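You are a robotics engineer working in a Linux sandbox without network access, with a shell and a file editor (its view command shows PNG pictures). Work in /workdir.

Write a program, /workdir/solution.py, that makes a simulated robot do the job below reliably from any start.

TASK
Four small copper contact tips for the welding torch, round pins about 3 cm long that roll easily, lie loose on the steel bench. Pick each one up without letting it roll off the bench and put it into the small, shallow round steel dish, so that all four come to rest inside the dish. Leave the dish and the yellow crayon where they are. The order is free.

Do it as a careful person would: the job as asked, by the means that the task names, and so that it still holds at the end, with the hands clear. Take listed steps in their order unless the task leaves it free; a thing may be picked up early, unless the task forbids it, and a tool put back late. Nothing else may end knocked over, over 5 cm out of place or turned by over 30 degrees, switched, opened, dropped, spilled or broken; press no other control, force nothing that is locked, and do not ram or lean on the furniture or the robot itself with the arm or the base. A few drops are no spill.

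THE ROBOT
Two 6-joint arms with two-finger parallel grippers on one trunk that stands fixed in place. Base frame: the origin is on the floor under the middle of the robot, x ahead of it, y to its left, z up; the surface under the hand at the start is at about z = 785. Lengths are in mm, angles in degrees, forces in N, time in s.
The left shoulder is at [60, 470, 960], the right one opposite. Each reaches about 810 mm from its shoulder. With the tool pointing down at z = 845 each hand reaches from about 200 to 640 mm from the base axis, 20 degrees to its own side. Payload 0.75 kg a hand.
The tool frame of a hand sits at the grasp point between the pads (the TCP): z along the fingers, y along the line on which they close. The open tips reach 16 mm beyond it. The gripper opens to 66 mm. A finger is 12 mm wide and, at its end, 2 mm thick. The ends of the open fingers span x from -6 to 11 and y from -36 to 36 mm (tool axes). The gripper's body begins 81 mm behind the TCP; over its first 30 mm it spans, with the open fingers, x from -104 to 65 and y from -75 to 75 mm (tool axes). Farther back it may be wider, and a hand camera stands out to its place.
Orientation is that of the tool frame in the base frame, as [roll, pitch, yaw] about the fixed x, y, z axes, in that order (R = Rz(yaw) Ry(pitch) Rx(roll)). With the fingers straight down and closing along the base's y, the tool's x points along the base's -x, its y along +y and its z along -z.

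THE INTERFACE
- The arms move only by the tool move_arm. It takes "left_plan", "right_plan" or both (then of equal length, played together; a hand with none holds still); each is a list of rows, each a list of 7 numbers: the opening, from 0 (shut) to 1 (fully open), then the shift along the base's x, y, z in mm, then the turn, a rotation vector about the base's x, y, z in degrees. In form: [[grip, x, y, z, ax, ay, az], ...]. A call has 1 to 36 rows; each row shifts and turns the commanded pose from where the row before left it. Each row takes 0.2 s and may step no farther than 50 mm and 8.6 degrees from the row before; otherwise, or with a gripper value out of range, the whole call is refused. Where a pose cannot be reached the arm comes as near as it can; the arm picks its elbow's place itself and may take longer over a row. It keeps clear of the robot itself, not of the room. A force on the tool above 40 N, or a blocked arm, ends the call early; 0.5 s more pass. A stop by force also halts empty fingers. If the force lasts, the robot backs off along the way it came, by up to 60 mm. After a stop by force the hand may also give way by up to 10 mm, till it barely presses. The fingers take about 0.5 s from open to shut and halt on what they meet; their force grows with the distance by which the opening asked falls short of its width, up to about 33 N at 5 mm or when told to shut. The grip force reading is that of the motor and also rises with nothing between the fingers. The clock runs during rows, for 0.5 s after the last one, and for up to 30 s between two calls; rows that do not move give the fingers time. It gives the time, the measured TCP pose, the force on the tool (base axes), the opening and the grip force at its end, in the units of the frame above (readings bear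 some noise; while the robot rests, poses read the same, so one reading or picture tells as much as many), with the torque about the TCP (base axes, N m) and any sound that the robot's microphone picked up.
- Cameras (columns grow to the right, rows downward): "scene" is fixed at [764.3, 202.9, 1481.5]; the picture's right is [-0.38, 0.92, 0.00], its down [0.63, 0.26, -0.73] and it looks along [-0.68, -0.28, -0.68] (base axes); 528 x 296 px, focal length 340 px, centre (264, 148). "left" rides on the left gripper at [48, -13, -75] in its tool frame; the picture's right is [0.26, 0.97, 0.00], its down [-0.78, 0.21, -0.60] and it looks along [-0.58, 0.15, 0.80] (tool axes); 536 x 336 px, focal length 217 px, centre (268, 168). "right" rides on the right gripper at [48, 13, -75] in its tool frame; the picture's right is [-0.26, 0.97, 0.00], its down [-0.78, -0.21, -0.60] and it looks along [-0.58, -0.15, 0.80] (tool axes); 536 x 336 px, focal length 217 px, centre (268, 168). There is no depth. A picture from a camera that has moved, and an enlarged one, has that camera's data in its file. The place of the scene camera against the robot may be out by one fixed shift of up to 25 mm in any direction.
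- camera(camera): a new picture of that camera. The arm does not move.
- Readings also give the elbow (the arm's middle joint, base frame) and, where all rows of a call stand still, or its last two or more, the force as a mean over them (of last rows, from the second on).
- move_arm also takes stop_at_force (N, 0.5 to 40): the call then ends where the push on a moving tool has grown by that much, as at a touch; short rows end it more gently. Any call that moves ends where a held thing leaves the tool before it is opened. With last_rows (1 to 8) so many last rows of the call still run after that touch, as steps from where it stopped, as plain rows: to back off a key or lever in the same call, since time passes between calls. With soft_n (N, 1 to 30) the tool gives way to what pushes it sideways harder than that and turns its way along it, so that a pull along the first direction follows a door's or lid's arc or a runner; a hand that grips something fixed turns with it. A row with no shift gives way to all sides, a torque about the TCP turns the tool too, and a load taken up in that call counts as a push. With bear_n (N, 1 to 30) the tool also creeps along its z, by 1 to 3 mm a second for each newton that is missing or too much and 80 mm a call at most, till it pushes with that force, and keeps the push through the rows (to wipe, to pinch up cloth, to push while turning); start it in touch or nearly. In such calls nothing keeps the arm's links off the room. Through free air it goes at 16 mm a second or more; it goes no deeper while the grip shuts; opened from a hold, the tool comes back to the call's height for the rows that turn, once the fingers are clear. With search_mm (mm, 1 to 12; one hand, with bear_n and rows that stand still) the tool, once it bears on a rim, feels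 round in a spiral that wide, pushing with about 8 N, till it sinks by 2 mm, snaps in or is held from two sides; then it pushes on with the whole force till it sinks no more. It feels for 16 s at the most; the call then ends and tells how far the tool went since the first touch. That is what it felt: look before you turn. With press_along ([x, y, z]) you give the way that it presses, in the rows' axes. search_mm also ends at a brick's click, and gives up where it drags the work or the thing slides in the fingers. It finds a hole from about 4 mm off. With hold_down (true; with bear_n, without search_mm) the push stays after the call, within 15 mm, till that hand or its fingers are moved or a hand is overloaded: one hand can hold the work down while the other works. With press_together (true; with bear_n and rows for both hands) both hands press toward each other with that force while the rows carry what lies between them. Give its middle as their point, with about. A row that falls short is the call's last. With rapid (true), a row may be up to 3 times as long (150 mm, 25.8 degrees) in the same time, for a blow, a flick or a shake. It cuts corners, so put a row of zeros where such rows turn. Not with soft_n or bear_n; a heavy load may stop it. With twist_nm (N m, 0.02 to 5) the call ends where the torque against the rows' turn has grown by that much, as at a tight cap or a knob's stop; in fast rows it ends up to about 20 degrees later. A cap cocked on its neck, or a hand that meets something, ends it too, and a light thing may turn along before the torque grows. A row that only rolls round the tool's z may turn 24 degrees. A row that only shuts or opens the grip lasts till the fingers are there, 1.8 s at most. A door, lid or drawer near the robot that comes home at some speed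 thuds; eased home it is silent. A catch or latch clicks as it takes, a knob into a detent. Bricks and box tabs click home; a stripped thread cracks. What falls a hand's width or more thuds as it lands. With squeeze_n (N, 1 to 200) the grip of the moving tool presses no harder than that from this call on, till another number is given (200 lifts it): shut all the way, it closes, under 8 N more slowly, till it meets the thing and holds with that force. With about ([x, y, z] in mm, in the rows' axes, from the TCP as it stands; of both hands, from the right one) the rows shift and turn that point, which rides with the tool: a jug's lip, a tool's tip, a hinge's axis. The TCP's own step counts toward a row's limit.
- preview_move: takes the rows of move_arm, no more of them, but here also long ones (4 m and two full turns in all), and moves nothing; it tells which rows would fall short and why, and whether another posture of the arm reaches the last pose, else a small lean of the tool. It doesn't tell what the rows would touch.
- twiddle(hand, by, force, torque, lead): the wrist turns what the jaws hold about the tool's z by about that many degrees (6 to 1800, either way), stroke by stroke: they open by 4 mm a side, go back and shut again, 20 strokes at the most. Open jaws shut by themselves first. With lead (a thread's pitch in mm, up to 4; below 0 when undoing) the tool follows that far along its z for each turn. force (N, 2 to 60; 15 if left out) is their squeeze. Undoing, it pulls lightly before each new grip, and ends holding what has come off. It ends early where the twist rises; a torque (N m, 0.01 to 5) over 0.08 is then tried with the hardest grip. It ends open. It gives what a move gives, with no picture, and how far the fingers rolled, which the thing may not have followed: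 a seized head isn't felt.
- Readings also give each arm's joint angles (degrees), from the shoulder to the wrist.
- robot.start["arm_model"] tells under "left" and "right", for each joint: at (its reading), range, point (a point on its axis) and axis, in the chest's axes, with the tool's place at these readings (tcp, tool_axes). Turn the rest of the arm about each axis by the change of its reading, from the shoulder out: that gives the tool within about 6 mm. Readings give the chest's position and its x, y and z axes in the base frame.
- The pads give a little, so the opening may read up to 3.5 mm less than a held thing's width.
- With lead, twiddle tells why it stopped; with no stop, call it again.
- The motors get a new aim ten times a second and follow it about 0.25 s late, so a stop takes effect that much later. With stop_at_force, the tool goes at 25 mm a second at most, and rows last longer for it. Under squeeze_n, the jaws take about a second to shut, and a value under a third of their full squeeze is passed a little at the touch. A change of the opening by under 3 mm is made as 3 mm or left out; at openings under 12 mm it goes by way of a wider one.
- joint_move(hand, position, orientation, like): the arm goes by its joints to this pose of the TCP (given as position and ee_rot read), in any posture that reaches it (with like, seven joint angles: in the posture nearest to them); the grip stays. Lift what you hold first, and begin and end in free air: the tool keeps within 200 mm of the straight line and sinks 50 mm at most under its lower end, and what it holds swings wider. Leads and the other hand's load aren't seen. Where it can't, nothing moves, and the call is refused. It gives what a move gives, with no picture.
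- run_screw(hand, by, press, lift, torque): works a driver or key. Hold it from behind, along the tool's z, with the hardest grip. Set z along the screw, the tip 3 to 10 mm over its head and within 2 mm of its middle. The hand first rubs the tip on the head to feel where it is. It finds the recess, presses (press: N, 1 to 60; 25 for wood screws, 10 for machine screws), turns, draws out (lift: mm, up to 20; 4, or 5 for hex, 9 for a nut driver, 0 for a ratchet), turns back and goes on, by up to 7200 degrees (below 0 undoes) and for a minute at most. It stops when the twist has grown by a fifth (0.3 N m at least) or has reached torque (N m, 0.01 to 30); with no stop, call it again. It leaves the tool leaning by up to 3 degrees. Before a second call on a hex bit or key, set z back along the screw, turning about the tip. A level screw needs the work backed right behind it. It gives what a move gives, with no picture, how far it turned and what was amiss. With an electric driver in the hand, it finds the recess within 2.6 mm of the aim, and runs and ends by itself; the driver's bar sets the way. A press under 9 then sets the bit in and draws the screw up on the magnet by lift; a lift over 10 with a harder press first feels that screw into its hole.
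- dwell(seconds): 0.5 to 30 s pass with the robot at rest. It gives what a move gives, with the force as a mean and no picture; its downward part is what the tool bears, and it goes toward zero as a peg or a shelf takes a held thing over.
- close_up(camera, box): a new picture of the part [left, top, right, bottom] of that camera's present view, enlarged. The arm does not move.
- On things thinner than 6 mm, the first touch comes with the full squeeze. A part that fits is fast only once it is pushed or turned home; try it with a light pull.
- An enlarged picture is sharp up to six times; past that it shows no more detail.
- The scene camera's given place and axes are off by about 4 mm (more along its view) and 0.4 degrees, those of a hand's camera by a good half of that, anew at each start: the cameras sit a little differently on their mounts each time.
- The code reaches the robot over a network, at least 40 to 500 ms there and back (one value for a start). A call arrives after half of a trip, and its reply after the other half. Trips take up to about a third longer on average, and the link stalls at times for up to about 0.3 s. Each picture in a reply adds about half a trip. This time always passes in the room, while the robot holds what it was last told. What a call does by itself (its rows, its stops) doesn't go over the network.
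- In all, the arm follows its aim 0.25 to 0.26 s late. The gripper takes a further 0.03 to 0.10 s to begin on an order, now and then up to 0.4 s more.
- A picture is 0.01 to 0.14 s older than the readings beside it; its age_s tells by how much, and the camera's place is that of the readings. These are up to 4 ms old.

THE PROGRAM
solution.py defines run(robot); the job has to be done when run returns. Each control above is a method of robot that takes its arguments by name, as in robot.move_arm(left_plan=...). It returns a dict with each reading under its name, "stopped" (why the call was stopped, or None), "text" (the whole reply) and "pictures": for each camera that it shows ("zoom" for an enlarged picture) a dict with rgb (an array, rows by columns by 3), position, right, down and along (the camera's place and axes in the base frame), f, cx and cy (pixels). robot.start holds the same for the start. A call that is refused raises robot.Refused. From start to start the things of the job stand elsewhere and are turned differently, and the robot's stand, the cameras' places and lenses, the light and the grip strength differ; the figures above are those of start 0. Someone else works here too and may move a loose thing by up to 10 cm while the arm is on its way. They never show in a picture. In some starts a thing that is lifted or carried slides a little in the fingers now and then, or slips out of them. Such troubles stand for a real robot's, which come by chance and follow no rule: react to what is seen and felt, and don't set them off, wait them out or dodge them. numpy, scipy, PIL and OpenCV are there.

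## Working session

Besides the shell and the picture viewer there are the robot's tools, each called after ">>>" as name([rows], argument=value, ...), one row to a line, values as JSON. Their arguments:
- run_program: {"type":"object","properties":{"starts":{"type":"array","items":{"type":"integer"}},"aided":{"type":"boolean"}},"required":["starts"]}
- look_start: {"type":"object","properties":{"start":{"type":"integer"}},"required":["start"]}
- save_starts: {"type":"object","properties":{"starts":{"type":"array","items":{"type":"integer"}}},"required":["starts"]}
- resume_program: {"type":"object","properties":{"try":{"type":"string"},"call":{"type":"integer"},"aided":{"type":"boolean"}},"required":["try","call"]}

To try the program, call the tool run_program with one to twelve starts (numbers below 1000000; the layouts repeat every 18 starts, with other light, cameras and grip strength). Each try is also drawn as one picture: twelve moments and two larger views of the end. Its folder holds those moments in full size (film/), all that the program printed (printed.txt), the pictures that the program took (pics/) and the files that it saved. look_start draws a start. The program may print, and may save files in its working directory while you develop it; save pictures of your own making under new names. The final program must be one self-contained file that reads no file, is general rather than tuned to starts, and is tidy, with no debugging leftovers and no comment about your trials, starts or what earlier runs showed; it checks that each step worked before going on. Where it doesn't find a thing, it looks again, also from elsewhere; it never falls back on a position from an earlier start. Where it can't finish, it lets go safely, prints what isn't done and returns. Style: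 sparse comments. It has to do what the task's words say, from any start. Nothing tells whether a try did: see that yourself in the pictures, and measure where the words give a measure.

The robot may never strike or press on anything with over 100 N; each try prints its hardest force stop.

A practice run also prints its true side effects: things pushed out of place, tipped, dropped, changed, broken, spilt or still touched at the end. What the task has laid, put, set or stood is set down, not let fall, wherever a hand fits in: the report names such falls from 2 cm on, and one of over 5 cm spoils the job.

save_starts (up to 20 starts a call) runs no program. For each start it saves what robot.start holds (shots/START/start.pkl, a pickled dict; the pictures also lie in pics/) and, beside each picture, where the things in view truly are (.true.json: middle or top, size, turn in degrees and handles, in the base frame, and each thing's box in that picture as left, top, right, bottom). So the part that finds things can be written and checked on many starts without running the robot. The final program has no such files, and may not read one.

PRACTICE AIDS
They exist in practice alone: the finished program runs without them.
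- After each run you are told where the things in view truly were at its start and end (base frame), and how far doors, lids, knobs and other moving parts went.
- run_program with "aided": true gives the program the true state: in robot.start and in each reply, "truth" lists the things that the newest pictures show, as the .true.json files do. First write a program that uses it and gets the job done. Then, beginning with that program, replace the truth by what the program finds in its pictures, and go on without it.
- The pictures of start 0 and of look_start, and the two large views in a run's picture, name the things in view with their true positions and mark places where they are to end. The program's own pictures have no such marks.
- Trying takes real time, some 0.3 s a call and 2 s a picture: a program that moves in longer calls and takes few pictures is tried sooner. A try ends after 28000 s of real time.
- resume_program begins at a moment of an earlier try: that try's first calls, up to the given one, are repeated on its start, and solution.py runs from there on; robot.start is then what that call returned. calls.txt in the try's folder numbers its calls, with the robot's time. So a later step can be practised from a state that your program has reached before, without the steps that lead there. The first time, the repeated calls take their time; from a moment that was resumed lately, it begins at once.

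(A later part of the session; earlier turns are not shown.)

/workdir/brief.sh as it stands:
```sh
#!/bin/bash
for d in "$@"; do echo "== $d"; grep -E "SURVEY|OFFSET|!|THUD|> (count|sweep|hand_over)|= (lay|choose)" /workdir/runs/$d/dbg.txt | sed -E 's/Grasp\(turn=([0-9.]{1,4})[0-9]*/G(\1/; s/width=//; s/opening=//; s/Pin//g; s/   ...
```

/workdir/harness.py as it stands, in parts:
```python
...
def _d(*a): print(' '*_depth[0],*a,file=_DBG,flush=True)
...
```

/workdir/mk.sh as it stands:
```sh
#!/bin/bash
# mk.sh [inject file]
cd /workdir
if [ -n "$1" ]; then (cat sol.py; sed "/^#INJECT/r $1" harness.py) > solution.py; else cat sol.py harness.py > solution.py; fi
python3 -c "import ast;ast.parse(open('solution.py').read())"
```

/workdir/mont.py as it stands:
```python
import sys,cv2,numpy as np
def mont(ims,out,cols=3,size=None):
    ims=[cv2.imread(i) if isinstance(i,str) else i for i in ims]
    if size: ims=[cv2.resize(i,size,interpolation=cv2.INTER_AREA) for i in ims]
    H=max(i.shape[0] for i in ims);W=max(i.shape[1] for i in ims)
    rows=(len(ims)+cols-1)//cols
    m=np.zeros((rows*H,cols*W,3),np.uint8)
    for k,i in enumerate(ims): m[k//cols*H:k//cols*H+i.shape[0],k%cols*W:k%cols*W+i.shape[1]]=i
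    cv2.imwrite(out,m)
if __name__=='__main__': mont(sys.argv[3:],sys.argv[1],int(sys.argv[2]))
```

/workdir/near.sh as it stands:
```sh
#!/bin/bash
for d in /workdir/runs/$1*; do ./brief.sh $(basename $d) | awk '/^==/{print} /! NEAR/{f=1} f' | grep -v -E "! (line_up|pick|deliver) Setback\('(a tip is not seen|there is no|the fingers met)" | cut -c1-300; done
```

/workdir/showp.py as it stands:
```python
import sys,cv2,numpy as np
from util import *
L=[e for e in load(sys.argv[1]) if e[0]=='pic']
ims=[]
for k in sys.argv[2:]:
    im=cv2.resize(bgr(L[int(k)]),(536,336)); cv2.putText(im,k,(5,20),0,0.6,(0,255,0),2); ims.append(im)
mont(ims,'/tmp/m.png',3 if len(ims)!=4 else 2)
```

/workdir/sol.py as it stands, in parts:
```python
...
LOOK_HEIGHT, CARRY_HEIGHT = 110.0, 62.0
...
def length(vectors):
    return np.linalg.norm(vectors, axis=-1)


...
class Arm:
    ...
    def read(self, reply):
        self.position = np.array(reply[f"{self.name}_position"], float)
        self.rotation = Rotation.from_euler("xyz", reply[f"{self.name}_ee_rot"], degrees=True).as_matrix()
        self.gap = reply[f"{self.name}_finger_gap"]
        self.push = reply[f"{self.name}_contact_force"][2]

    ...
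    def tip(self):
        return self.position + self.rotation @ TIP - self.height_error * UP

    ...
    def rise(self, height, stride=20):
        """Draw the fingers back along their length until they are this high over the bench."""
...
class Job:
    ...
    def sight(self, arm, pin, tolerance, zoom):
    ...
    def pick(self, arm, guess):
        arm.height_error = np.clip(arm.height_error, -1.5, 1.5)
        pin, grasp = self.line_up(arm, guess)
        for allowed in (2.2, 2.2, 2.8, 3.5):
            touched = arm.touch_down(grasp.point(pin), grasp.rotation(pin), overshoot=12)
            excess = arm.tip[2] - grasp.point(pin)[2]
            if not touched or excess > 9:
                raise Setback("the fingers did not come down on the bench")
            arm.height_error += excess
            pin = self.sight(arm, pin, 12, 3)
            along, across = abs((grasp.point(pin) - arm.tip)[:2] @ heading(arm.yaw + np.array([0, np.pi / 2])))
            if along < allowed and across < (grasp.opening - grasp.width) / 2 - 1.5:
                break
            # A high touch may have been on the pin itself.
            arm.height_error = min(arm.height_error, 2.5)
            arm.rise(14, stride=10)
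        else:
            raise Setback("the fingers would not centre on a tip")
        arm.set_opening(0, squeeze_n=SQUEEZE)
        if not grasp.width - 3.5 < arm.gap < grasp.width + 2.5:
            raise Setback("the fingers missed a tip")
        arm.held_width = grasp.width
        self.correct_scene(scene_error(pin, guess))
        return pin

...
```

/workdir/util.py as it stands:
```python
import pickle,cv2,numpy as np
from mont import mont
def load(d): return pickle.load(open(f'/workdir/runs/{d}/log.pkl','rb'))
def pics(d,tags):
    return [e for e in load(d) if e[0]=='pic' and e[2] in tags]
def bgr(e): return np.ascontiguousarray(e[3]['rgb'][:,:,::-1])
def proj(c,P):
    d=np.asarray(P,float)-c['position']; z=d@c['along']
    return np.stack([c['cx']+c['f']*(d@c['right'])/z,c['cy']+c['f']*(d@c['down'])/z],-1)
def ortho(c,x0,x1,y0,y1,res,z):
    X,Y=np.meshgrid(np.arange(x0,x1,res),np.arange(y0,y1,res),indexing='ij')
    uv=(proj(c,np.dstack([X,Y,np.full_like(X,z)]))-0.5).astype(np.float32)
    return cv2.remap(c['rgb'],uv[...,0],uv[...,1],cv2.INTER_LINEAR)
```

>>> run_program(starts=[28,30,21,25,26,29,20,23])

```text
start 28: the program ran to its end; ended at 199 s after 222 calls; force stops 0; side effects: tip dish was pushed out of place; picture: runs/013_start28/film.png
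truly, at the start (base frame, mm): contact tip middle [333.0, 167.0, 788.0], turned 166.0 degrees; tip dish middle [356.0, -16.0, 806.0], turned -162.0 degrees; contact tip middle [457.0, 152.0, 788.0], turned 10.0 degrees; contact tip middle [334.0, -149.0, 788.0], turned 110.0 degrees; contact tip middle [406.0, -201.0, 788.0], turned -13.0 degrees; yellow marking crayon middle [395.0, 290.0, 790.0], turned -90.0 degrees; channel offcut middle [610.0, 56.0, 810.0], turned -92.0 degrees; channel offcut middle [610.0, -21.0, 810.0], turned -90.0 degrees; butt joint plate middle [564.0, 290.0, 787.0], turned -90.0 degrees; fillet base plate middle [570.0, -150.0, 787.0], turned -90.0 degrees; angle bracket middle [587.0, -150.0, 804.0], turned -90.0 degrees; butt joint plate middle [616.0, 290.0, 787.0], turned -90.0 degrees
truly, at the end (base frame, mm): contact tip middle [333.0, 167.0, 788.0], turned 166.0 degrees; tip dish middle [339.0, -67.0, 806.0], turned -147.0 degrees; contact tip middle [457.0, 152.0, 788.0], turned 10.0 degrees; contact tip middle [359.0, -64.0, 802.0], turned 53.0 degrees; yellow marking crayon middle [395.0, 290.0, 790.0], turned -90.0 degrees; butt joint plate middle [564.0, 290.0, 787.0], turned -90.0 degrees
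truly, parts that move: near clamp arm turns from 0 (shut) to 85 (open) degrees: 1.3 at the start, 1.3 to 1.3 on the way, 1.3 at the end; near clamp handle turns from 0 (shut) to 60 (open) degrees: -0 at the start, -0 to -0 on the way, -0 at the end; first ram pusher slides from 0 (shut) to 25 (open) mm: 21.7 at the start, 21.7 to 21.7 on the way, 21.7 at the end
All four contact tips are in the dish.

start 30: the program ran to its end; ended at 228 s after 229 calls; force stops 0; side effects: none; picture: runs/013_start30/film.png
truly, at the start (base frame, mm): contact tip middle [388.0, 97.0, 788.0], turned -100.0 degrees; tip dish middle [316.0, -59.0, 806.0], turned -87.0 degrees; contact tip middle [399.0, 227.0, 788.0], turned 87.0 degrees; contact tip middle [477.0, -99.0, 788.0], turned 83.0 degrees; contact tip middle [416.0, -234.0, 788.0], turned 47.0 degrees; yellow marking crayon middle [395.0, 290.0, 790.0], turned -90.0 degrees; fillet base plate middle [570.0, -150.0, 787.0], turned -90.0 degrees; angle bracket middle [587.0, -150.0, 804.0], turned -90.0 degrees; channel offcut middle [610.0, 56.0, 810.0], turned -92.0 degrees; channel offcut middle [610.0, -21.0, 810.0], turned -90.0 degrees; butt joint plate middle [564.0, 290.0, 787.0], turned -90.0 degrees; butt joint plate middle [616.0, 290.0, 787.0], turned -90.0 degrees
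truly, at the end (base frame, mm): contact tip middle [388.0, 97.0, 788.0], turned -100.0 degrees; tip dish middle [406.0, -47.0, 806.0], turned -84.0 degrees; contact tip middle [399.0, 227.0, 788.0], turned 87.0 degrees; contact tip middle [402.0, -29.0, 802.0], turned -131.0 degrees; contact tip middle [416.0, -234.0, 788.0], turned 47.0 degrees; yellow marking crayon middle [395.0, 290.0, 790.0], turned -90.0 degrees; butt joint plate middle [564.0, 290.0, 787.0], turned -90.0 degrees
Setback: a tip is not seen under the fingers
All four contact tips are in the dish.

start 21: the program ran to its end; ended at 256 s after 212 calls; force stops 0; side effects: none; picture: runs/013_start21/film.png
truly, at the start (base frame, mm): contact tip middle [361.0, 175.0, 788.0], turned -66.0 degrees; tip dish middle [344.0, 47.0, 806.0], turned -165.0 degrees; contact tip middle [417.0, 168.0, 788.0], turned 8.0 degrees; contact tip middle [363.0, -90.0, 788.0], turned -51.0 degrees; contact tip middle [335.0, -234.0, 788.0], turned 9.0 degrees; yellow marking crayon middle [395.0, 340.0, 790.0], turned -90.0 degrees; channel offcut middle [610.0, 106.0, 810.0], turned -92.0 degrees; channel offcut middle [610.0, 29.0, 810.0], turned -90.0 degrees; butt joint plate middle [564.0, 340.0, 787.0], turned -90.0 degrees; fillet base plate middle [570.0, -100.0, 787.0], turned -90.0 degrees; angle bracket middle [587.0, -100.0, 804.0], turned -90.0 degrees; butt joint plate middle [616.0, 340.0, 787.0], turned -90.0 degrees
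truly, at the end (base frame, mm): contact tip middle [341.0, 121.0, 802.0], turned -55.0 degrees; tip dish middle [345.0, 96.0, 806.0], turned -175.0 degrees; contact tip middle [368.0, 96.0, 802.0], turned -51.0 degrees; contact tip middle [363.0, -90.0, 788.0], turned -51.0 degrees; contact tip middle [335.0, -234.0, 788.0], turned 9.0 degrees; yellow marking crayon middle [395.0, 340.0, 790.0], turned -90.0 degrees
All four contact tips are in the dish.

start 25: the program ran to its end; ended at 383 s after 278 calls; force stops 0; side effects: none; picture: runs/013_start25/film.png
truly, at the start (base frame, mm): contact tip middle [354.0, 198.0, 788.0], turned -72.0 degrees; tip dish middle [339.0, 18.0, 806.0], turned -180.0 degrees; contact tip middle [399.0, 125.0, 788.0], turned -5.0 degrees; contact tip middle [354.0, -138.0, 788.0], turned 65.0 degrees; contact tip middle [428.0, -331.0, 788.0], turned -114.0 degrees; yellow marking crayon middle [395.0, 240.0, 790.0], turned -90.0 degrees; butt joint plate middle [564.0, 240.0, 787.0], turned -90.0 degrees; channel offcut middle [610.0, 6.0, 810.0], turned -92.0 degrees; butt joint plate middle [616.0, 240.0, 787.0], turned -90.0 degrees; channel offcut middle [610.0, -71.0, 810.0], turned -90.0 degrees; angle bracket middle [587.0, -200.0, 804.0], turned -90.0 degrees; fillet base plate middle [570.0, -200.0, 787.0], turned -90.0 degrees
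truly, at the end (base frame, mm): tip dish middle [307.0, 28.0, 806.0], turned -179.0 degrees; contact tip middle [330.0, 31.0, 802.0], turned 33.0 degrees; contact tip middle [354.0, -138.0, 788.0], turned 65.0 degrees; contact tip middle [428.0, -331.0, 788.0], turned -114.0 degrees; yellow marking crayon middle [395.0, 240.0, 790.0], turned -90.0 degrees
truly, parts that move: first ram pusher slides from 0 (shut) to 25 (open) mm: 21.7 at the start, 21.7 to 21.7 on the way, 21.7 at the end; near clamp arm turns from 0 (shut) to 85 (open) degrees: 1.3 at the start, 1.3 to 1.3 on the way, 1.3 at the end; near clamp handle turns from 0 (shut) to 60 (open) degrees: -0 at the start, -0 to -0 on the way, -0 at the end
All four contact tips are in the dish.

start 26: the program ran to its end; ended at 195 s after 182 calls; force stops 0; side effects: tip dish was pushed out of place; picture: runs/013_start26/film.png
truly, at the start (base frame, mm): contact tip middle [330.0, 213.0, 788.0], turned 13.0 degrees; tip dish middle [354.0, -7.0, 806.0], turned -4.0 degrees; contact tip middle [369.0, 189.0, 788.0], turned 103.0 degrees; contact tip middle [348.0, -167.0, 788.0], turned -48.0 degrees; contact tip middle [365.0, -282.0, 788.0], turned -100.0 degrees; yellow marking crayon middle [395.0, 290.0, 790.0], turned -90.0 degrees; angle bracket middle [587.0, -150.0, 804.0], turned -90.0 degrees; fillet base plate middle [570.0, -150.0, 787.0], turned -90.0 degrees; channel offcut middle [610.0, 56.0, 810.0], turned -92.0 degrees; channel offcut middle [610.0, -21.0, 810.0], turned -90.0 degrees; butt joint plate middle [564.0, 290.0, 787.0], turned -90.0 degrees; butt joint plate middle [616.0, 290.0, 787.0], turned -90.0 degrees; near frame rail middle [745.0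, -108.0, 869.0], turned -90.0 degrees
truly, at the end (base frame, mm): contact tip middle [330.0, 213.0, 788.0], turned 13.0 degrees; tip dish middle [339.0, -59.0, 806.0], turned 14.0 degrees; contact tip middle [369.0, 189.0, 788.0], turned 103.0 degrees; contact tip middle [362.0, -58.0, 802.0], turned 52.0 degrees; contact tip middle [365.0, -282.0, 788.0], turned -100.0 degrees; yellow marking crayon middle [395.0, 290.0, 790.0], turned -90.0 degrees; butt joint plate middle [564.0, 290.0, 787.0], turned -90.0 degrees
All four contact tips are in the dish.

start 29: the program ran to its end; ended at 255 s after 234 calls; force stops 0; side effects: tip dish was pushed out of place; picture: runs/013_start29/film.png
truly, at the start (base frame, mm): contact tip middle [356.0, 112.0, 788.0], turned 102.0 degrees; tip dish middle [417.0, -51.0, 806.0], turned 87.0 degrees; contact tip middle [362.0, 212.0, 788.0], turned 9.0 degrees; contact tip middle [323.0, -214.0, 788.0], turned 154.0 degrees; contact tip middle [433.0, -232.0, 788.0], turned -108.0 degrees; yellow marking crayon middle [395.0, 240.0, 790.0], turned -90.0 degrees; fillet base plate middle [570.0, -200.0, 787.0], turned -90.0 degrees; angle bracket middle [587.0, -200.0, 804.0], turned -90.0 degrees; channel offcut middle [610.0, -71.0, 810.0], turned -90.0 degrees; channel offcut middle [610.0, 6.0, 810.0], turned -92.0 degrees; butt joint plate middle [564.0, 240.0, 787.0], turned -90.0 degrees; butt joint plate middle [616.0, 240.0, 787.0], turned -90.0 degrees
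truly, at the end (base frame, mm): contact tip middle [356.0, 112.0, 788.0], turned 102.0 degrees; tip dish middle [397.0, -4.0, 806.0], turned 82.0 degrees; contact tip middle [362.0, 212.0, 788.0], turned 9.0 degrees; contact tip middle [323.0, -214.0, 788.0], turned 154.0 degrees; contact tip middle [433.0, -232.0, 788.0], turned -108.0 degrees; yellow marking crayon middle [395.0, 240.0, 790.0], turned -90.0 degrees
truly, parts that move: near clamp arm turns from 0 (shut) to 85 (open) degrees: 1.3 at the start, 1.3 to 1.3 on the way, 1.3 at the end; first ram pusher slides from 0 (shut) to 25 (open) mm: 21.7 at the start, 21.7 to 21.7 on the way, 21.7 at the end; near clamp handle turns from 0 (shut) to 60 (open) degrees: -0 at the start, -0 to -0 on the way, -0 at the end
Not done: only 0 of 4 contact tips are seen in the dish.

start 20: the program ran to its end; ended at 304 s after 252 calls; force stops 0; side effects: tip dish was pushed out of place; picture: runs/013_start20/film.png
truly, at the start (base frame, mm): contact tip middle [458.0, 193.0, 788.0], turned -58.0 degrees; tip dish middle [349.0, -71.0, 806.0], turned 133.0 degrees; contact tip middle [414.0, 203.0, 788.0], turned 130.0 degrees; contact tip middle [494.0, -143.0, 788.0], turned 153.0 degrees; contact tip middle [301.0, -373.0, 788.0], turned 58.0 degrees; yellow marking crayon middle [395.0, 290.0, 790.0], turned -90.0 degrees; channel offcut middle [610.0, 56.0, 810.0], turned -92.0 degrees; fillet base plate middle [570.0, -150.0, 787.0], turned -90.0 degrees; angle bracket middle [587.0, -150.0, 804.0], turned -90.0 degrees; channel offcut middle [610.0, -21.0, 810.0], turned -90.0 degrees; butt joint plate middle [564.0, 290.0, 787.0], turned -90.0 degrees; butt joint plate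 middle [616.0, 290.0, 787.0], turned -90.0 degrees
truly, at the end (base frame, mm): contact tip middle [458.0, 193.0, 788.0], turned -58.0 degrees; tip dish middle [438.0, -96.0, 806.0], turned 119.0 degrees; contact tip middle [414.0, 203.0, 788.0], turned 130.0 degrees; contact tip middle [301.0, -373.0, 788.0], turned 58.0 degrees; yellow marking crayon middle [395.0, 290.0, 790.0], turned -90.0 degrees; butt joint plate middle [564.0, 290.0, 787.0], turned -90.0 degrees
truly, parts that move: near clamp arm turns from 0 (shut) to 85 (open) degrees: 1.3 at the start, 1.3 to 1.3 on the way, 1.3 at the end; near clamp handle turns from 0 (shut) to 60 (open) degrees: -0 at the start, -0 to -0 on the way, -0 at the end; first ram pusher slides from 0 (shut) to 25 (open) mm: 21.7 at the start, 21.7 to 21.7 on the way, 21.7 at the end
All four contact tips are in the dish.

start 23: the program ran to its end; ended at 283 s after 226 calls; force stops 0; side effects: tip dish was pushed out of place; picture: runs/013_start23/film.png
truly, at the start (base frame, mm): contact tip middle [448.0, 138.0, 788.0], turned 81.0 degrees; tip dish middle [382.0, 1.0, 806.0], turned 87.0 degrees; contact tip middle [391.0, 131.0, 788.0], turned -3.0 degrees; contact tip middle [447.0, -166.0, 788.0], turned -4.0 degrees; yellow marking crayon middle [395.0, 290.0, 790.0], turned -90.0 degrees; angle bracket middle [587.0, -150.0, 804.0], turned -90.0 degrees; fillet base plate middle [570.0, -150.0, 787.0], turned -90.0 degrees; channel offcut middle [610.0, 56.0, 810.0], turned -92.0 degrees; channel offcut middle [610.0, -21.0, 810.0], turned -90.0 degrees; butt joint plate middle [564.0, 290.0, 787.0], turned -90.0 degrees; butt joint plate middle [616.0, 290.0, 787.0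], turned -90.0 degrees; near frame rail middle [745.0, -108.0, 869.0], turned -90.0 degrees
truly, at the end (base frame, mm): contact tip middle [397.0, 47.0, 802.0], turned -54.0 degrees; tip dish middle [380.0, 53.0, 806.0], turned 89.0 degrees; contact tip middle [364.0, 70.0, 802.0], turned 34.0 degrees; contact tip middle [306.0, -155.0, 788.0], turned 82.0 degrees; yellow marking crayon middle [395.0, 290.0, 790.0], turned -90.0 degrees
All four contact tips are in the dish.
```

```bash
cd /workdir && ./near.sh 013
```

```text
== 013_start20
 ! NEAR 73 want 72 angle to radial 12
 SURVEY [ 452.5 -103.8] loose [] in []
 > count_from_above
 > sweep
 = choose_grasp G(q0 l26 r-10 o24 room-10) [28.4 -2. ] h 57.4 e 0.0; = choose_grasp G(q0 l33 r-10 o24 room-17) [35.1 -7. ] h 54.9 e 0.0; [11.7 -1.1] h 19.1 e 0.0; [2.6 1.6] h 5.0 e -1.8; = lay True
 SURVEY [ 452.5 -103.8] loose [] in [([-6.5 21.3] 50 s0.85)]
== 013_start21
 ! NEAR 80 want 76 angle to radial 34
 SURVEY [353.8 100. ] loose [([428. 170.5] 7 s0.73),([372. 177.7] 293 s0.60)] in []
 = choose_grasp G(q0 l-14 r0 o24 room9) [-14.7 1.8] h 56.4 e 0.0; [-3.6 -3.7] h 14.7 e 0.0; [ 1.5 -0.2] h 1.1 e -0.4; = lay True
 = choose_grasp G(q0 l33 r-10 o24 room-1) [ 36.2 -15.8] h 64.4 e -0.4; [12. -3.3] h 19.9 e -0.4; [ 0.4 -0.9] h 4.8 e -0.7; = lay True
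 SURVEY [341.2 95. ] loose [] in [([23.7 -0.6] 309 s0.83),([-3.6 25.5] 306 s0.74)]
== 013_start23
 ! NEAR 69 want 68 angle to radial -82
 SURVEY [390. 53.8] loose [([462.1 129.5] 82 s0.62),([408.8 121.4] 1 s0.52)] in []
 = choose_grasp G(q0 l-8 r0 o24 room7) [ 0.4 -8.6] h 57.8 e 0.0; [ 1.9 -4.5] h 15.5 e 0.0; [-2.5 -0.5] h 0.8 e 3.4; [-0.2 -0.5] h 0.9 e 3.3; = lay True
 = choose_grasp G(q3 l33 r0 o45 room-1) [30.3 24.4] h 54.5 e 1.5; = choose_grasp G(q3 l33 r0 o45 room-6) [38.8 -1.3] h 55.1 e 1.5; [4.4 2.1] h 16.7 e 1.5; [-8. -1.3] h 2.9 e 9.1; [2.3 1.8] h 2.8 e 9.2; [3.5 0. ] h 2.8 e 9.4; [-0.2 -1.3] h 2.7 e 9.4; = lay True
 SURVEY [386.2 58.8] loose [] in [([-14.9 15.8] 35 s0.87),([16.9 -7.6] 306 s0.70)]
== 013_start25
 ! NEAR 70 want 68 angle to radial -65
 SURVEY [343.8 60. ] loose [] in []
 > count_from_above
 > sweep
 = choose_grasp G(q3 l33 r0 o45 room-16) [41.8 1. ] h 51.4 e 0.0; [10.9 3.2] h 16.1 e 0.0; [-0.3 0.8] h 1.9 e 1.5; = lay True
 SURVEY [287.5 23.8] loose [] in [([23.1 1.6] 31 s0.63)]
== 013_start26
 ! NEAR 110 want 76 angle to radial 37
 SURVEY [317.5 -55. ] loose [([ 328. -164.5] 312 s0.63)] in []
 = choose_grasp G(q0 l-8 r0 o24 room11) [-9.6 -4.2] h 57.5 e 0.0; [-2.8 -0.3] h 15.1 e 0.0; [-1. 0.5] h 0.8 e -0.4; = lay True
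 SURVEY [337.5 -62.5] loose [] in [([24.7 0.4] 50 s0.81)]
== 013_start28
 ! NEAR 79 want 76 angle to radial 22
 SURVEY [330. -60.] loose [] in []
 > count_from_above
 > sweep
 = choose_grasp G(q0 l33 r0 o24 room-4) [ 42.3 -11.1] h 56.6 e 0.0; [ 7.8 -2.2] h 17.6 e 0.0; [-3.9 -1.2] h 3.0 e 5.4; [ 2.4 -3. ] h 2.7 e 5.4; [ 1.2 -0.4] h 2.6 e 5.6; = lay True
 SURVEY [330. -57.5] loose [] in [([19.8 4.1] 53 s0.95)]
== 013_start29
 ! NEAR 124 want 68 angle to radial -8
 SURVEY [398.8 -13.8] loose [([358.6 103.8] 101 s0.76)] in []
 > count_from_above
 > sweep
== 013_start30
 ! NEAR 81 want 80 angle to radial -61
 SURVEY [418.8 -60.9] loose [([ 484.6 -108.6] 83 s0.77)] in []
 = choose_grasp G(q0 l20 r20 o17 room-4) [18.3 29.5] h 56.3 e 0.0; [9. 6.8] h 10.5 e 0.0; ! sight Setback('a tip is not seen under the fingers')
 SURVEY [418.8 -60.9] loose [([ 484.6 -108.6] 83 s0.77)] in []
 = choose_grasp G(q2 l-14 r-10 o17 room-9) [-15.5 -16.4] h 62.9 e -1.5; [-7.2 -2.7] h 19.4 e -1.5; [ 2.2 -1.3] h 3.4 e -7.3; = lay True
 SURVEY [402.5 -49.4] loose [] in [([-4.1 17.6] 228 s0.89)]
```

```bash
cd /workdir && awk '/! NEAR/{f=1} f' runs/013_start25/dbg.txt | awk '/> transfer/{f=1} f' | grep -v -E "park|'scene', 'box'|find_pins \[\]|camera_offset" | sed -n 1,66p | cut -c1-150
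```

```text
 > transfer
  > pick
   > line_up
    > approach
     l 316.1 14 [146.   37.9   0.3] -> [416.6, 156.7, 908.9] [-178.4, 0.7, 53.5] F -1.4 g 66.0  
     pic 127 {'camera': 'left'}
     = find_dish [305.1  35.2]
     pic 128 {'camera': 'left', 'box': [130, 29, 398, 197]}
     = find_pins [Pin([355.  203.5] 287 s0.93),Pin([399.1 130.2] -6 s0.83)]
     = approach [Pin([399.1 130.2] -6 s0.83),arr(7, 2)]
    = choose_grasp G(q3 l33 r0 o45 room-16)
    l 320.1 7 [-12.5  29.3 -26.2] -> [403.3, 184.0, 870.6] [-178.8, 31.9, 85.2] F -4.3 g 45.0  
    l 321.4 2 [ 1.3  2.9 12.2] -> [406.5, 186.9, 883.1] [-180.0, 33.2, 84.5] F -6.5 g 45.0  
    l 322.8 3 [ -3.7 -18.1 -28.3] -> [404.8, 169.7, 870.7] [178.0, 33.8, 83.4] F 5.8 g 45.0  
    l 324.1 2 [ -2.   -0.9 -15.9] -> [400.2, 170.1, 852.1] [-179.4, 32.8, 84.8] F 2.2 g 45.0  
    pic 129 {'camera': 'left'}
    > sight
     pic 130 {'camera': 'left', 'box': [138, 17, 406, 185]}
     = find_pins [Pin([396.3 124. ] 354 s0.84)]
     = sight Pin([396.3 124. ] -6 s0.84)
     OFFSET [41.8  1. ] h 51.4 herr 0.0
    pic 131 {'camera': 'scene'}
    = find_dish [288.4  23.8]
    l 328.1 6 [ -2.2 -32.7 -34. ] -> [396.3, 138.6, 816.9] [-179.7, 32.6, 84.0] F 5.0 g 45.0  
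    > sight
     pic 132 {'camera': 'left', 'box': [165, 50, 379, 184]}
     = find_pins [Pin([397.6 123. ] 354 s0.80)]
     = sight Pin([397.6 123. ] -6 s0.80)
     OFFSET [10.9  3.2] h 16.1 herr 0.0
    = line_up [Pin([397.6 123. ] -6 s0.80),G(q3 l33 r0 o45 room-16)]
   > touch_down
    l 329.8 1 [ 2.1 -4.3 -3. ] -> [398.1, 134.9, 814.4] [-179.9, 32.7, 83.6] F 5.3 g 45.0  
    l 330.9 1 [ 0.5 -1.4 -3. ] -> [399.6, 132.3, 811.1] [180.0, 32.8, 83.6] F 5.4 g 45.0  
    l 332.0 1 [-0.9 -1.1 -3. ] -> [400.7, 130.2, 809.4] [179.5, 33.3, 83.5] F 5.7 g 45.0  
    l 333.0 1 [-1.6  1.7  0. ] -> [400.6, 130.3, 809.1] [179.5, 33.2, 83.4] F 2.9 g 45.0  
    l 334.1 1 [-1.6  1.5  0. ] -> [399.2, 131.3, 807.8] [179.7, 33.1, 83.5] F 3.5 g 45.0  
    l 335.1 1 [-0.6 -1.  -1.5] -> [399.0, 131.7, 806.7] [179.7, 33.0, 83.8] F 2.4 g 45.0  
    l 336.1 1 [-0.5 -1.9 -1.5] -> [397.8, 130.2, 806.7] [179.7, 33.0, 83.8] F 4.4 g 45.0  
    l 337.2 1 [ 0.4 -0.7 -1.5] -> [396.6, 131.1, 804.1] [-179.7, 32.8, 83.9] F 4.8 g 45.0  
    l 338.2 1 [ 1.2 -2.7 -1.5] -> [397.6, 129.1, 804.3] [-179.8, 33.1, 83.7] F 9.5 g 45.0  
    l 339.3 1 [-0.1 -1.  -1.5] -> [397.9, 128.7, 804.3] [-179.8, 33.1, 83.8] F 11.5 g 45.3  
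    = touch_down True
   > sight
    pic 133 {'camera': 'left', 'box': [181, 68, 360, 180]}
    = find_pins [Pin([397.7 124.2] 353 s0.74)]
    = sight Pin([397.7 124.2] -7 s0.74)
    OFFSET [-0.3  0.8] h 1.9 herr 1.5
   l 342.8 4 [0. 0. 0.] -> [398.2, 125.6, 804.1] [-179.9, 33.3, 84.1] F 8.4 g 27.3  
   = pick Pin([397.7 124.2] -7 s0.74)
  > deliver
   > carry
    l 344.9 6 [ 4.2 39.  73.7] -> [401.2, 163.1, 860.4] [-178.5, 32.6, 84.5] F -6.2 g 27.3  
    l 345.9 1 [0.2 2.3 5.3] -> [401.0, 165.8, 865.4] [-178.3, 32.6, 84.5] F -7.7 g 27.3  
    l 348.1 7 [ -88.9 -145.1   -0.9] -> [314.0, 23.7, 877.3] [178.6, 0.0, 118.5] F -1.5 g 27.3  
    = carry [310.4  23.8 798.5]
   > relocate_dish
    pic 134 {'camera': 'left'}
    = find_dish [307.3  35. ]
   > lay
    l 350.6 5 [ 17.5   8.  -42.9] -> [332.3, 28.1, 838.8] [179.8, 0.3, 121.5] F 5.9 g 27.3  
    > touch_down
     l 351.8 1 [-0.9  3.1 -3. ] -> [330.3, 31.4, 832.1] [179.8, -0.1, 121.5] F 3.5 g 27.3  
     l 352.9 1 [ 0.7  0.5 -3. ] -> [331.8, 32.2, 831.5] [179.8, 0.0, 121.7] F 5.3 g 27.3  
     l 353.9 1 [ 0.  0. -3.] -> [332.1, 31.7, 830.0] [179.8, 0.2, 121.7] F 5.2 g 27.3  
     l 354.9 1 [-0.8  0.3 -3. ] -> [331.2, 32.9, 826.8] [179.9, 0.0, 121.7] F 5.9 g 27.3  
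     l 355.9 1 [-0.1 -0.7 -3. ] -> [331.6, 32.8, 823.7] [179.9, 0.0, 121.7] F 5.1 g 27.3  
```

```bash
cd /workdir && awk '/! NEAR/{f=1} /> transfer/{f=0} f' runs/013_start25/dbg.txt | grep -E "find_dish|^ +[lr] [0-9]|find_pins \[P" | awk '{ if ($1=="l"||$1=="r") {split($0,a,"->"); split(a[2],b,"]"); printf "\n%s %s %s]", $1,$2,b[1]} else printf " %s", $0}' | sed 's/  */ /g' | cut -c1-150 | tail -32
```

```text
 = find_dish [343.8 60. ] = find_dish [343.8 60. ] = find_pins [Pin([ 335.7 -143.3] 66 s0.62)] = find_pins [Pin([ 409.5 -336.1] 245 s0.74),Pin([ 335.7
l 193.4 [343.0, 64.5, 949.5] = find_dish [363.3 72.5]
l 197.5 [337.3, 66.9, 943.6] = find_dish [363.4 71.2]
l 203.2 [370.3, 96.8, 951.3] = find_dish [364.6 76.2]
l 208.6 [257.0, 95.7, 1009.3] = find_dish [363.6 72.5] = find_pins [Pin([356.7 204.4] 287 s0.73)] = find_pins [Pin([356.1 206.1] 287 s0.77)]
l 213.2 [334.1, 103.3, 1021.8] = find_dish [361.8 73.8] = find_pins [Pin([353.7 207.3] 287 s0.82)]
l 217.9 [415.8, 106.6, 1009.6] = find_dish [362.5 73.8] = find_pins [Pin([352.8 207.7] 288 s0.91)]
l 222.5 [474.0, 128.4, 1011.7]
l 227.7 [523.5, 360.0, 998.6]
l 232.6 [436.4, 361.0, 1015.8]
l 237.5 [343.5, 358.9, 1016.7] = find_dish [356.1 78.8] = find_pins [Pin([345.9 207.6] 287 s0.80)]
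l 241.7 [254.3, 358.7, 1015.3] = find_dish [349.4 82.5] = find_pins [Pin([344.8 208. ] 289 s0.54)]
l 245.8 [234.9, 333.6, 1082.5]
r 248.4 [252.0, -105.6, 1008.9] = find_dish [379.1 72.5]
r 253.0 [336.2, -98.8, 1010.2] = find_dish [382. 70.] = find_pins [Pin([ 368.8 -131.6] 64 s0.45)] = find_pins [Pin([ 368.9 -131.4] 64 s0.44)]
r 257.3 [414.0, -109.4, 1009.5] = find_dish [382.5 67.5] = find_pins [Pin([ 369.6 -132.2] 63 s0.87)] = find_pins [Pin([ 369.6 -132. ] 63 s0.85)]
r 261.6 [474.6, -128.3, 1011.1]
r 267.2 [525.3, -357.5, 1000.7]
r 271.4 [435.9, -360.0, 1013.7] = find_pins [Pin([ 442.7 -339.7] 246 s0.70)] = find_pins [Pin([ 442.7 -339.7] 246 s0.66)]
r 275.8 [343.5, -359.9, 1015.9] = find_pins [Pin([ 444.8 -339.9] 245 s0.44)] = find_pins [Pin([ 444.8 -340. ] 246 s0.38)]
r 280.2 [255.6, -359.9, 1014.9]
r 286.3 [268.2, 24.6, 907.9] = find_dish [369.2 78.1]
r 289.1 [268.5, 25.6, 914.1]
r 291.4 [328.7, -17.3, 909.0] = find_dish [372.1 72.9]
r 295.4 [397.0, -26.9, 912.9] = find_dish [372.8 70. ]
r 299.5 [431.7, 9.6, 910.3] = find_dish [369.6 70.9]
r 304.1 [433.0, 9.4, 910.0]
r 307.8 [241.4, -326.5, 1084.2]
l 310.4 [272.8, 121.4, 910.4] = find_dish [305. 33.1] = find_pins [Pin([397.6 128.9] 354 s0.71)]
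```

```bash
cd /workdir && grep -B22 -m1 "! sight" runs/013_start30/dbg.txt | cut -c1-150; k=$(grep -B1 -m1 "! sight" runs/013_start30/dbg.txt | grep -o "pic [0-9]*" | cut -d' ' -f2); python3 showp.py 013_start30 $((k-3)) $((k-1)) $k
```

```text
    r 118.2 1 [-0.8  3.8 -2.4] -> [480.0, -123.0, 803.9] [158.9, 18.8, -101.6] F -1.8 g 16.8  
    r 119.0 1 [ 0.3  1.4 -1.8] -> [480.5, -121.7, 804.0] [159.0, 19.1, -101.6] F -0.4 g 16.8  
    r 119.9 1 [-0.1  0.4 -1.5] -> [480.7, -120.7, 804.0] [159.2, 19.3, -101.5] F -0.7 g 16.8  
    r 120.6 1 [-0.3 -0.4 -1.5] -> [480.1, -119.9, 804.0] [159.3, 19.1, -101.5] F 0.2 g 16.8  
    r 121.4 1 [ 0.2 -1.1 -1.5] -> [481.1, -119.8, 806.2] [159.2, 19.0, -101.5] F 0.3 g 16.8  
    r 122.2 1 [-0.  -1.9 -1.5] -> [481.3, -120.8, 805.7] [159.3, 19.0, -101.4] F 1.6 g 16.8  
    r 123.0 1 [-0.3 -0.9 -1.5] -> [481.3, -121.7, 804.5] [159.3, 19.0, -101.4] F 2.5 g 16.8  
    r 123.7 1 [-0.6  0.2 -1.5] -> [481.7, -122.0, 804.6] [159.3, 19.1, -101.5] F 2.1 g 16.8  
    r 124.5 1 [-0.9  0.4 -1.5] -> [480.7, -122.5, 803.1] [158.9, 18.9, -101.5] F 2.6 g 16.8  
    r 125.3 1 [-0.5  1.3 -1.5] -> [480.3, -122.2, 802.0] [158.8, 18.8, -101.6] F 3.3 g 16.8  
    r 126.2 1 [-0.5  1.4 -1.5] -> [479.8, -120.5, 800.7] [158.8, 18.7, -101.8] F 3.1 g 16.8  
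    r 127.0 1 [-0.4  0.5 -1.5] -> [479.9, -118.7, 800.7] [159.1, 18.9, -101.8] F 5.0 g 16.8  
    r 127.8 1 [-0.5  0.6 -1.5] -> [479.7, -118.7, 799.4] [159.1, 18.8, -101.8] F 4.2 g 16.8  
    r 128.6 1 [-0.7 -0.5 -1.5] -> [479.5, -118.7, 797.8] [159.0, 18.7, -101.8] F 3.4 g 16.8  
    r 129.3 1 [-1.   0.  -1.5] -> [478.9, -118.7, 797.4] [158.8, 18.8, -101.9] F 3.8 g 16.8  
    r 130.1 1 [-0.6  0.2 -1.5] -> [479.0, -118.4, 797.3] [158.8, 18.9, -101.9] F 3.1 g 16.8  
    r 130.9 1 [-0.7 -0.1 -1.5] -> [479.2, -118.4, 797.0] [158.8, 18.9, -102.0] F 7.3 g 16.5  
    r 131.7 1 [-0.5  0.6 -1.5] -> [479.4, -118.4, 796.7] [158.5, 19.2, -102.3] F 9.7 g 16.2  
    = touch_down True
   > sight
    pic 68 {'camera': 'right', 'box': [173, 81, 352, 193]}
    = find_pins [Pin([ 474.  -107.5] 265 s0.71)]
    ! sight Setback('a tip is not seen under the fingers')
```

View /tmp/m.png

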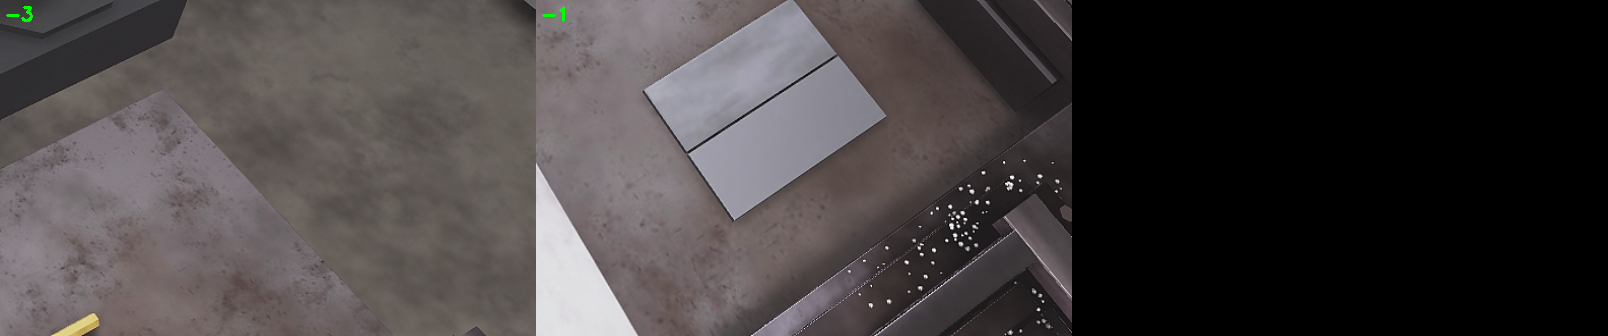

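```bash
cd /workdir && python3 - <<'E'
s=open('sol.py').read()
a="            pin = self.sight(arm, pin, 12, 3)\n"
assert a in s
s=s.replace(a,"            pin = self.sight(arm, pin, 12 + abs(excess), 3)\n")
open('sol.py','w').write(s)
E
cat > stat_carry.py <<'E'
import glob,sys,numpy as np
from util import *
rows=[]
for d in sorted(glob.glob('runs/'+sys.argv[1])):
    L=load(d.split('/')[1]); seq=[]
    for e in L:
        if e[0]=='move' and e[2][-1:]==('carry',):
            seq.append((round(e[5][e[1]+'_position'][2]-801),round(np.linalg.norm(e[3][:,1:3].sum(0))),round(e[5][e[1]+'_contact_force'][2])))
        elif seq and e[0]=='pic':
            far=[i for i,s in enumerate(seq) if s[1]>60]
            if far and far[0]>0: rows.append((seq[far[0]-1][0],seq[far[0]][0],seq[-1][0]))
            seq=[]
r=np.array(rows); print(len(r)); print(np.percentile(r,[0,5,25,50,75,95,100],axis=0).T)
E
python3 stat_carry.py '012*'; cat inj_drop.py
```

```text
48
[[58.   59.   61.   62.   63.   64.   65.  ]
 [65.   68.   71.5  75.   78.25 82.   85.  ]
 [65.   68.   71.5  75.   78.25 82.   85.  ]]
_n=[0]
_carry=Job.carry
def carry(self,arm,xy):
    _n[0]+=1
    if _n[0] in (1,3,5) and arm.held_width:
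        arm.rise(CARRY_HEIGHT,stride=15)
        frac={1:0.25,3:1.0,5:0.0}[_n[0]]
        d=xy-arm.tip[:2]
        if _n[0]==5: d=d*(length(d)-75)/length(d); frac=1
        arm.move(np.r_[d*frac,0],stride=30)
        self.robot.move_arm(**{arm.name+'_plan':[[0.6,0,0,0,0,0,0]]*3+[[0,0,0,0,0,0,0]]*4})
        _d('! INJECTED DROP')
    return _carry(self,arm,xy)
Job.carry=carry
_sd=Job.serves_dish
_ho=Job.hand_over
_blocked=[False]
def serves(self,arm): return _sd(self,arm) and not (_blocked[0] and arm.name=='right')
def hand_over(self,arm):
    return _ho(self,arm)
_dl=Job.deliver
def deliver(self,arm):
    if _n[0]>=5 and arm.name=='right': _blocked[0]=True
    return _dl(self,arm)
Job.serves_dish=serves; Job.deliver=deliver
```

```bash
cd /workdir && cat > inj_drop.py <<'E'
_n=[0]
_carry=Job.carry
def carry(self,arm,xy,level):
    _n[0]+=1
    key=int(abs(self.robot.start['left_position'][0])*10)
    if _n[0] in (1,4) and arm.held_width:
        R=[125,100,88,78,30,110][(key+_n[0])%6]
        arm.rise(CARRY_HEIGHT,stride=15)
        d=self.dish-arm.tip[:2]; u=d/length(d); todo=max(length(d)-R-15,0)
        n=int(np.ceil(todo/30)); rows=[[0,*(u*todo/n).tolist(),0,0,0,0]]*n if n else []
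        self.robot.move_arm(**{arm.name+'_plan':rows+[[0.3,*(u*20).tolist(),0,0,0,0]]*2+[[0,0,0,0,0,0,0]]*4})
        _d('! INJECTED DROP',R)
    return _carry(self,arm,xy,level)
Job.carry=carry
E
./mk.sh inj_drop.py
```

```text
(no output)
```

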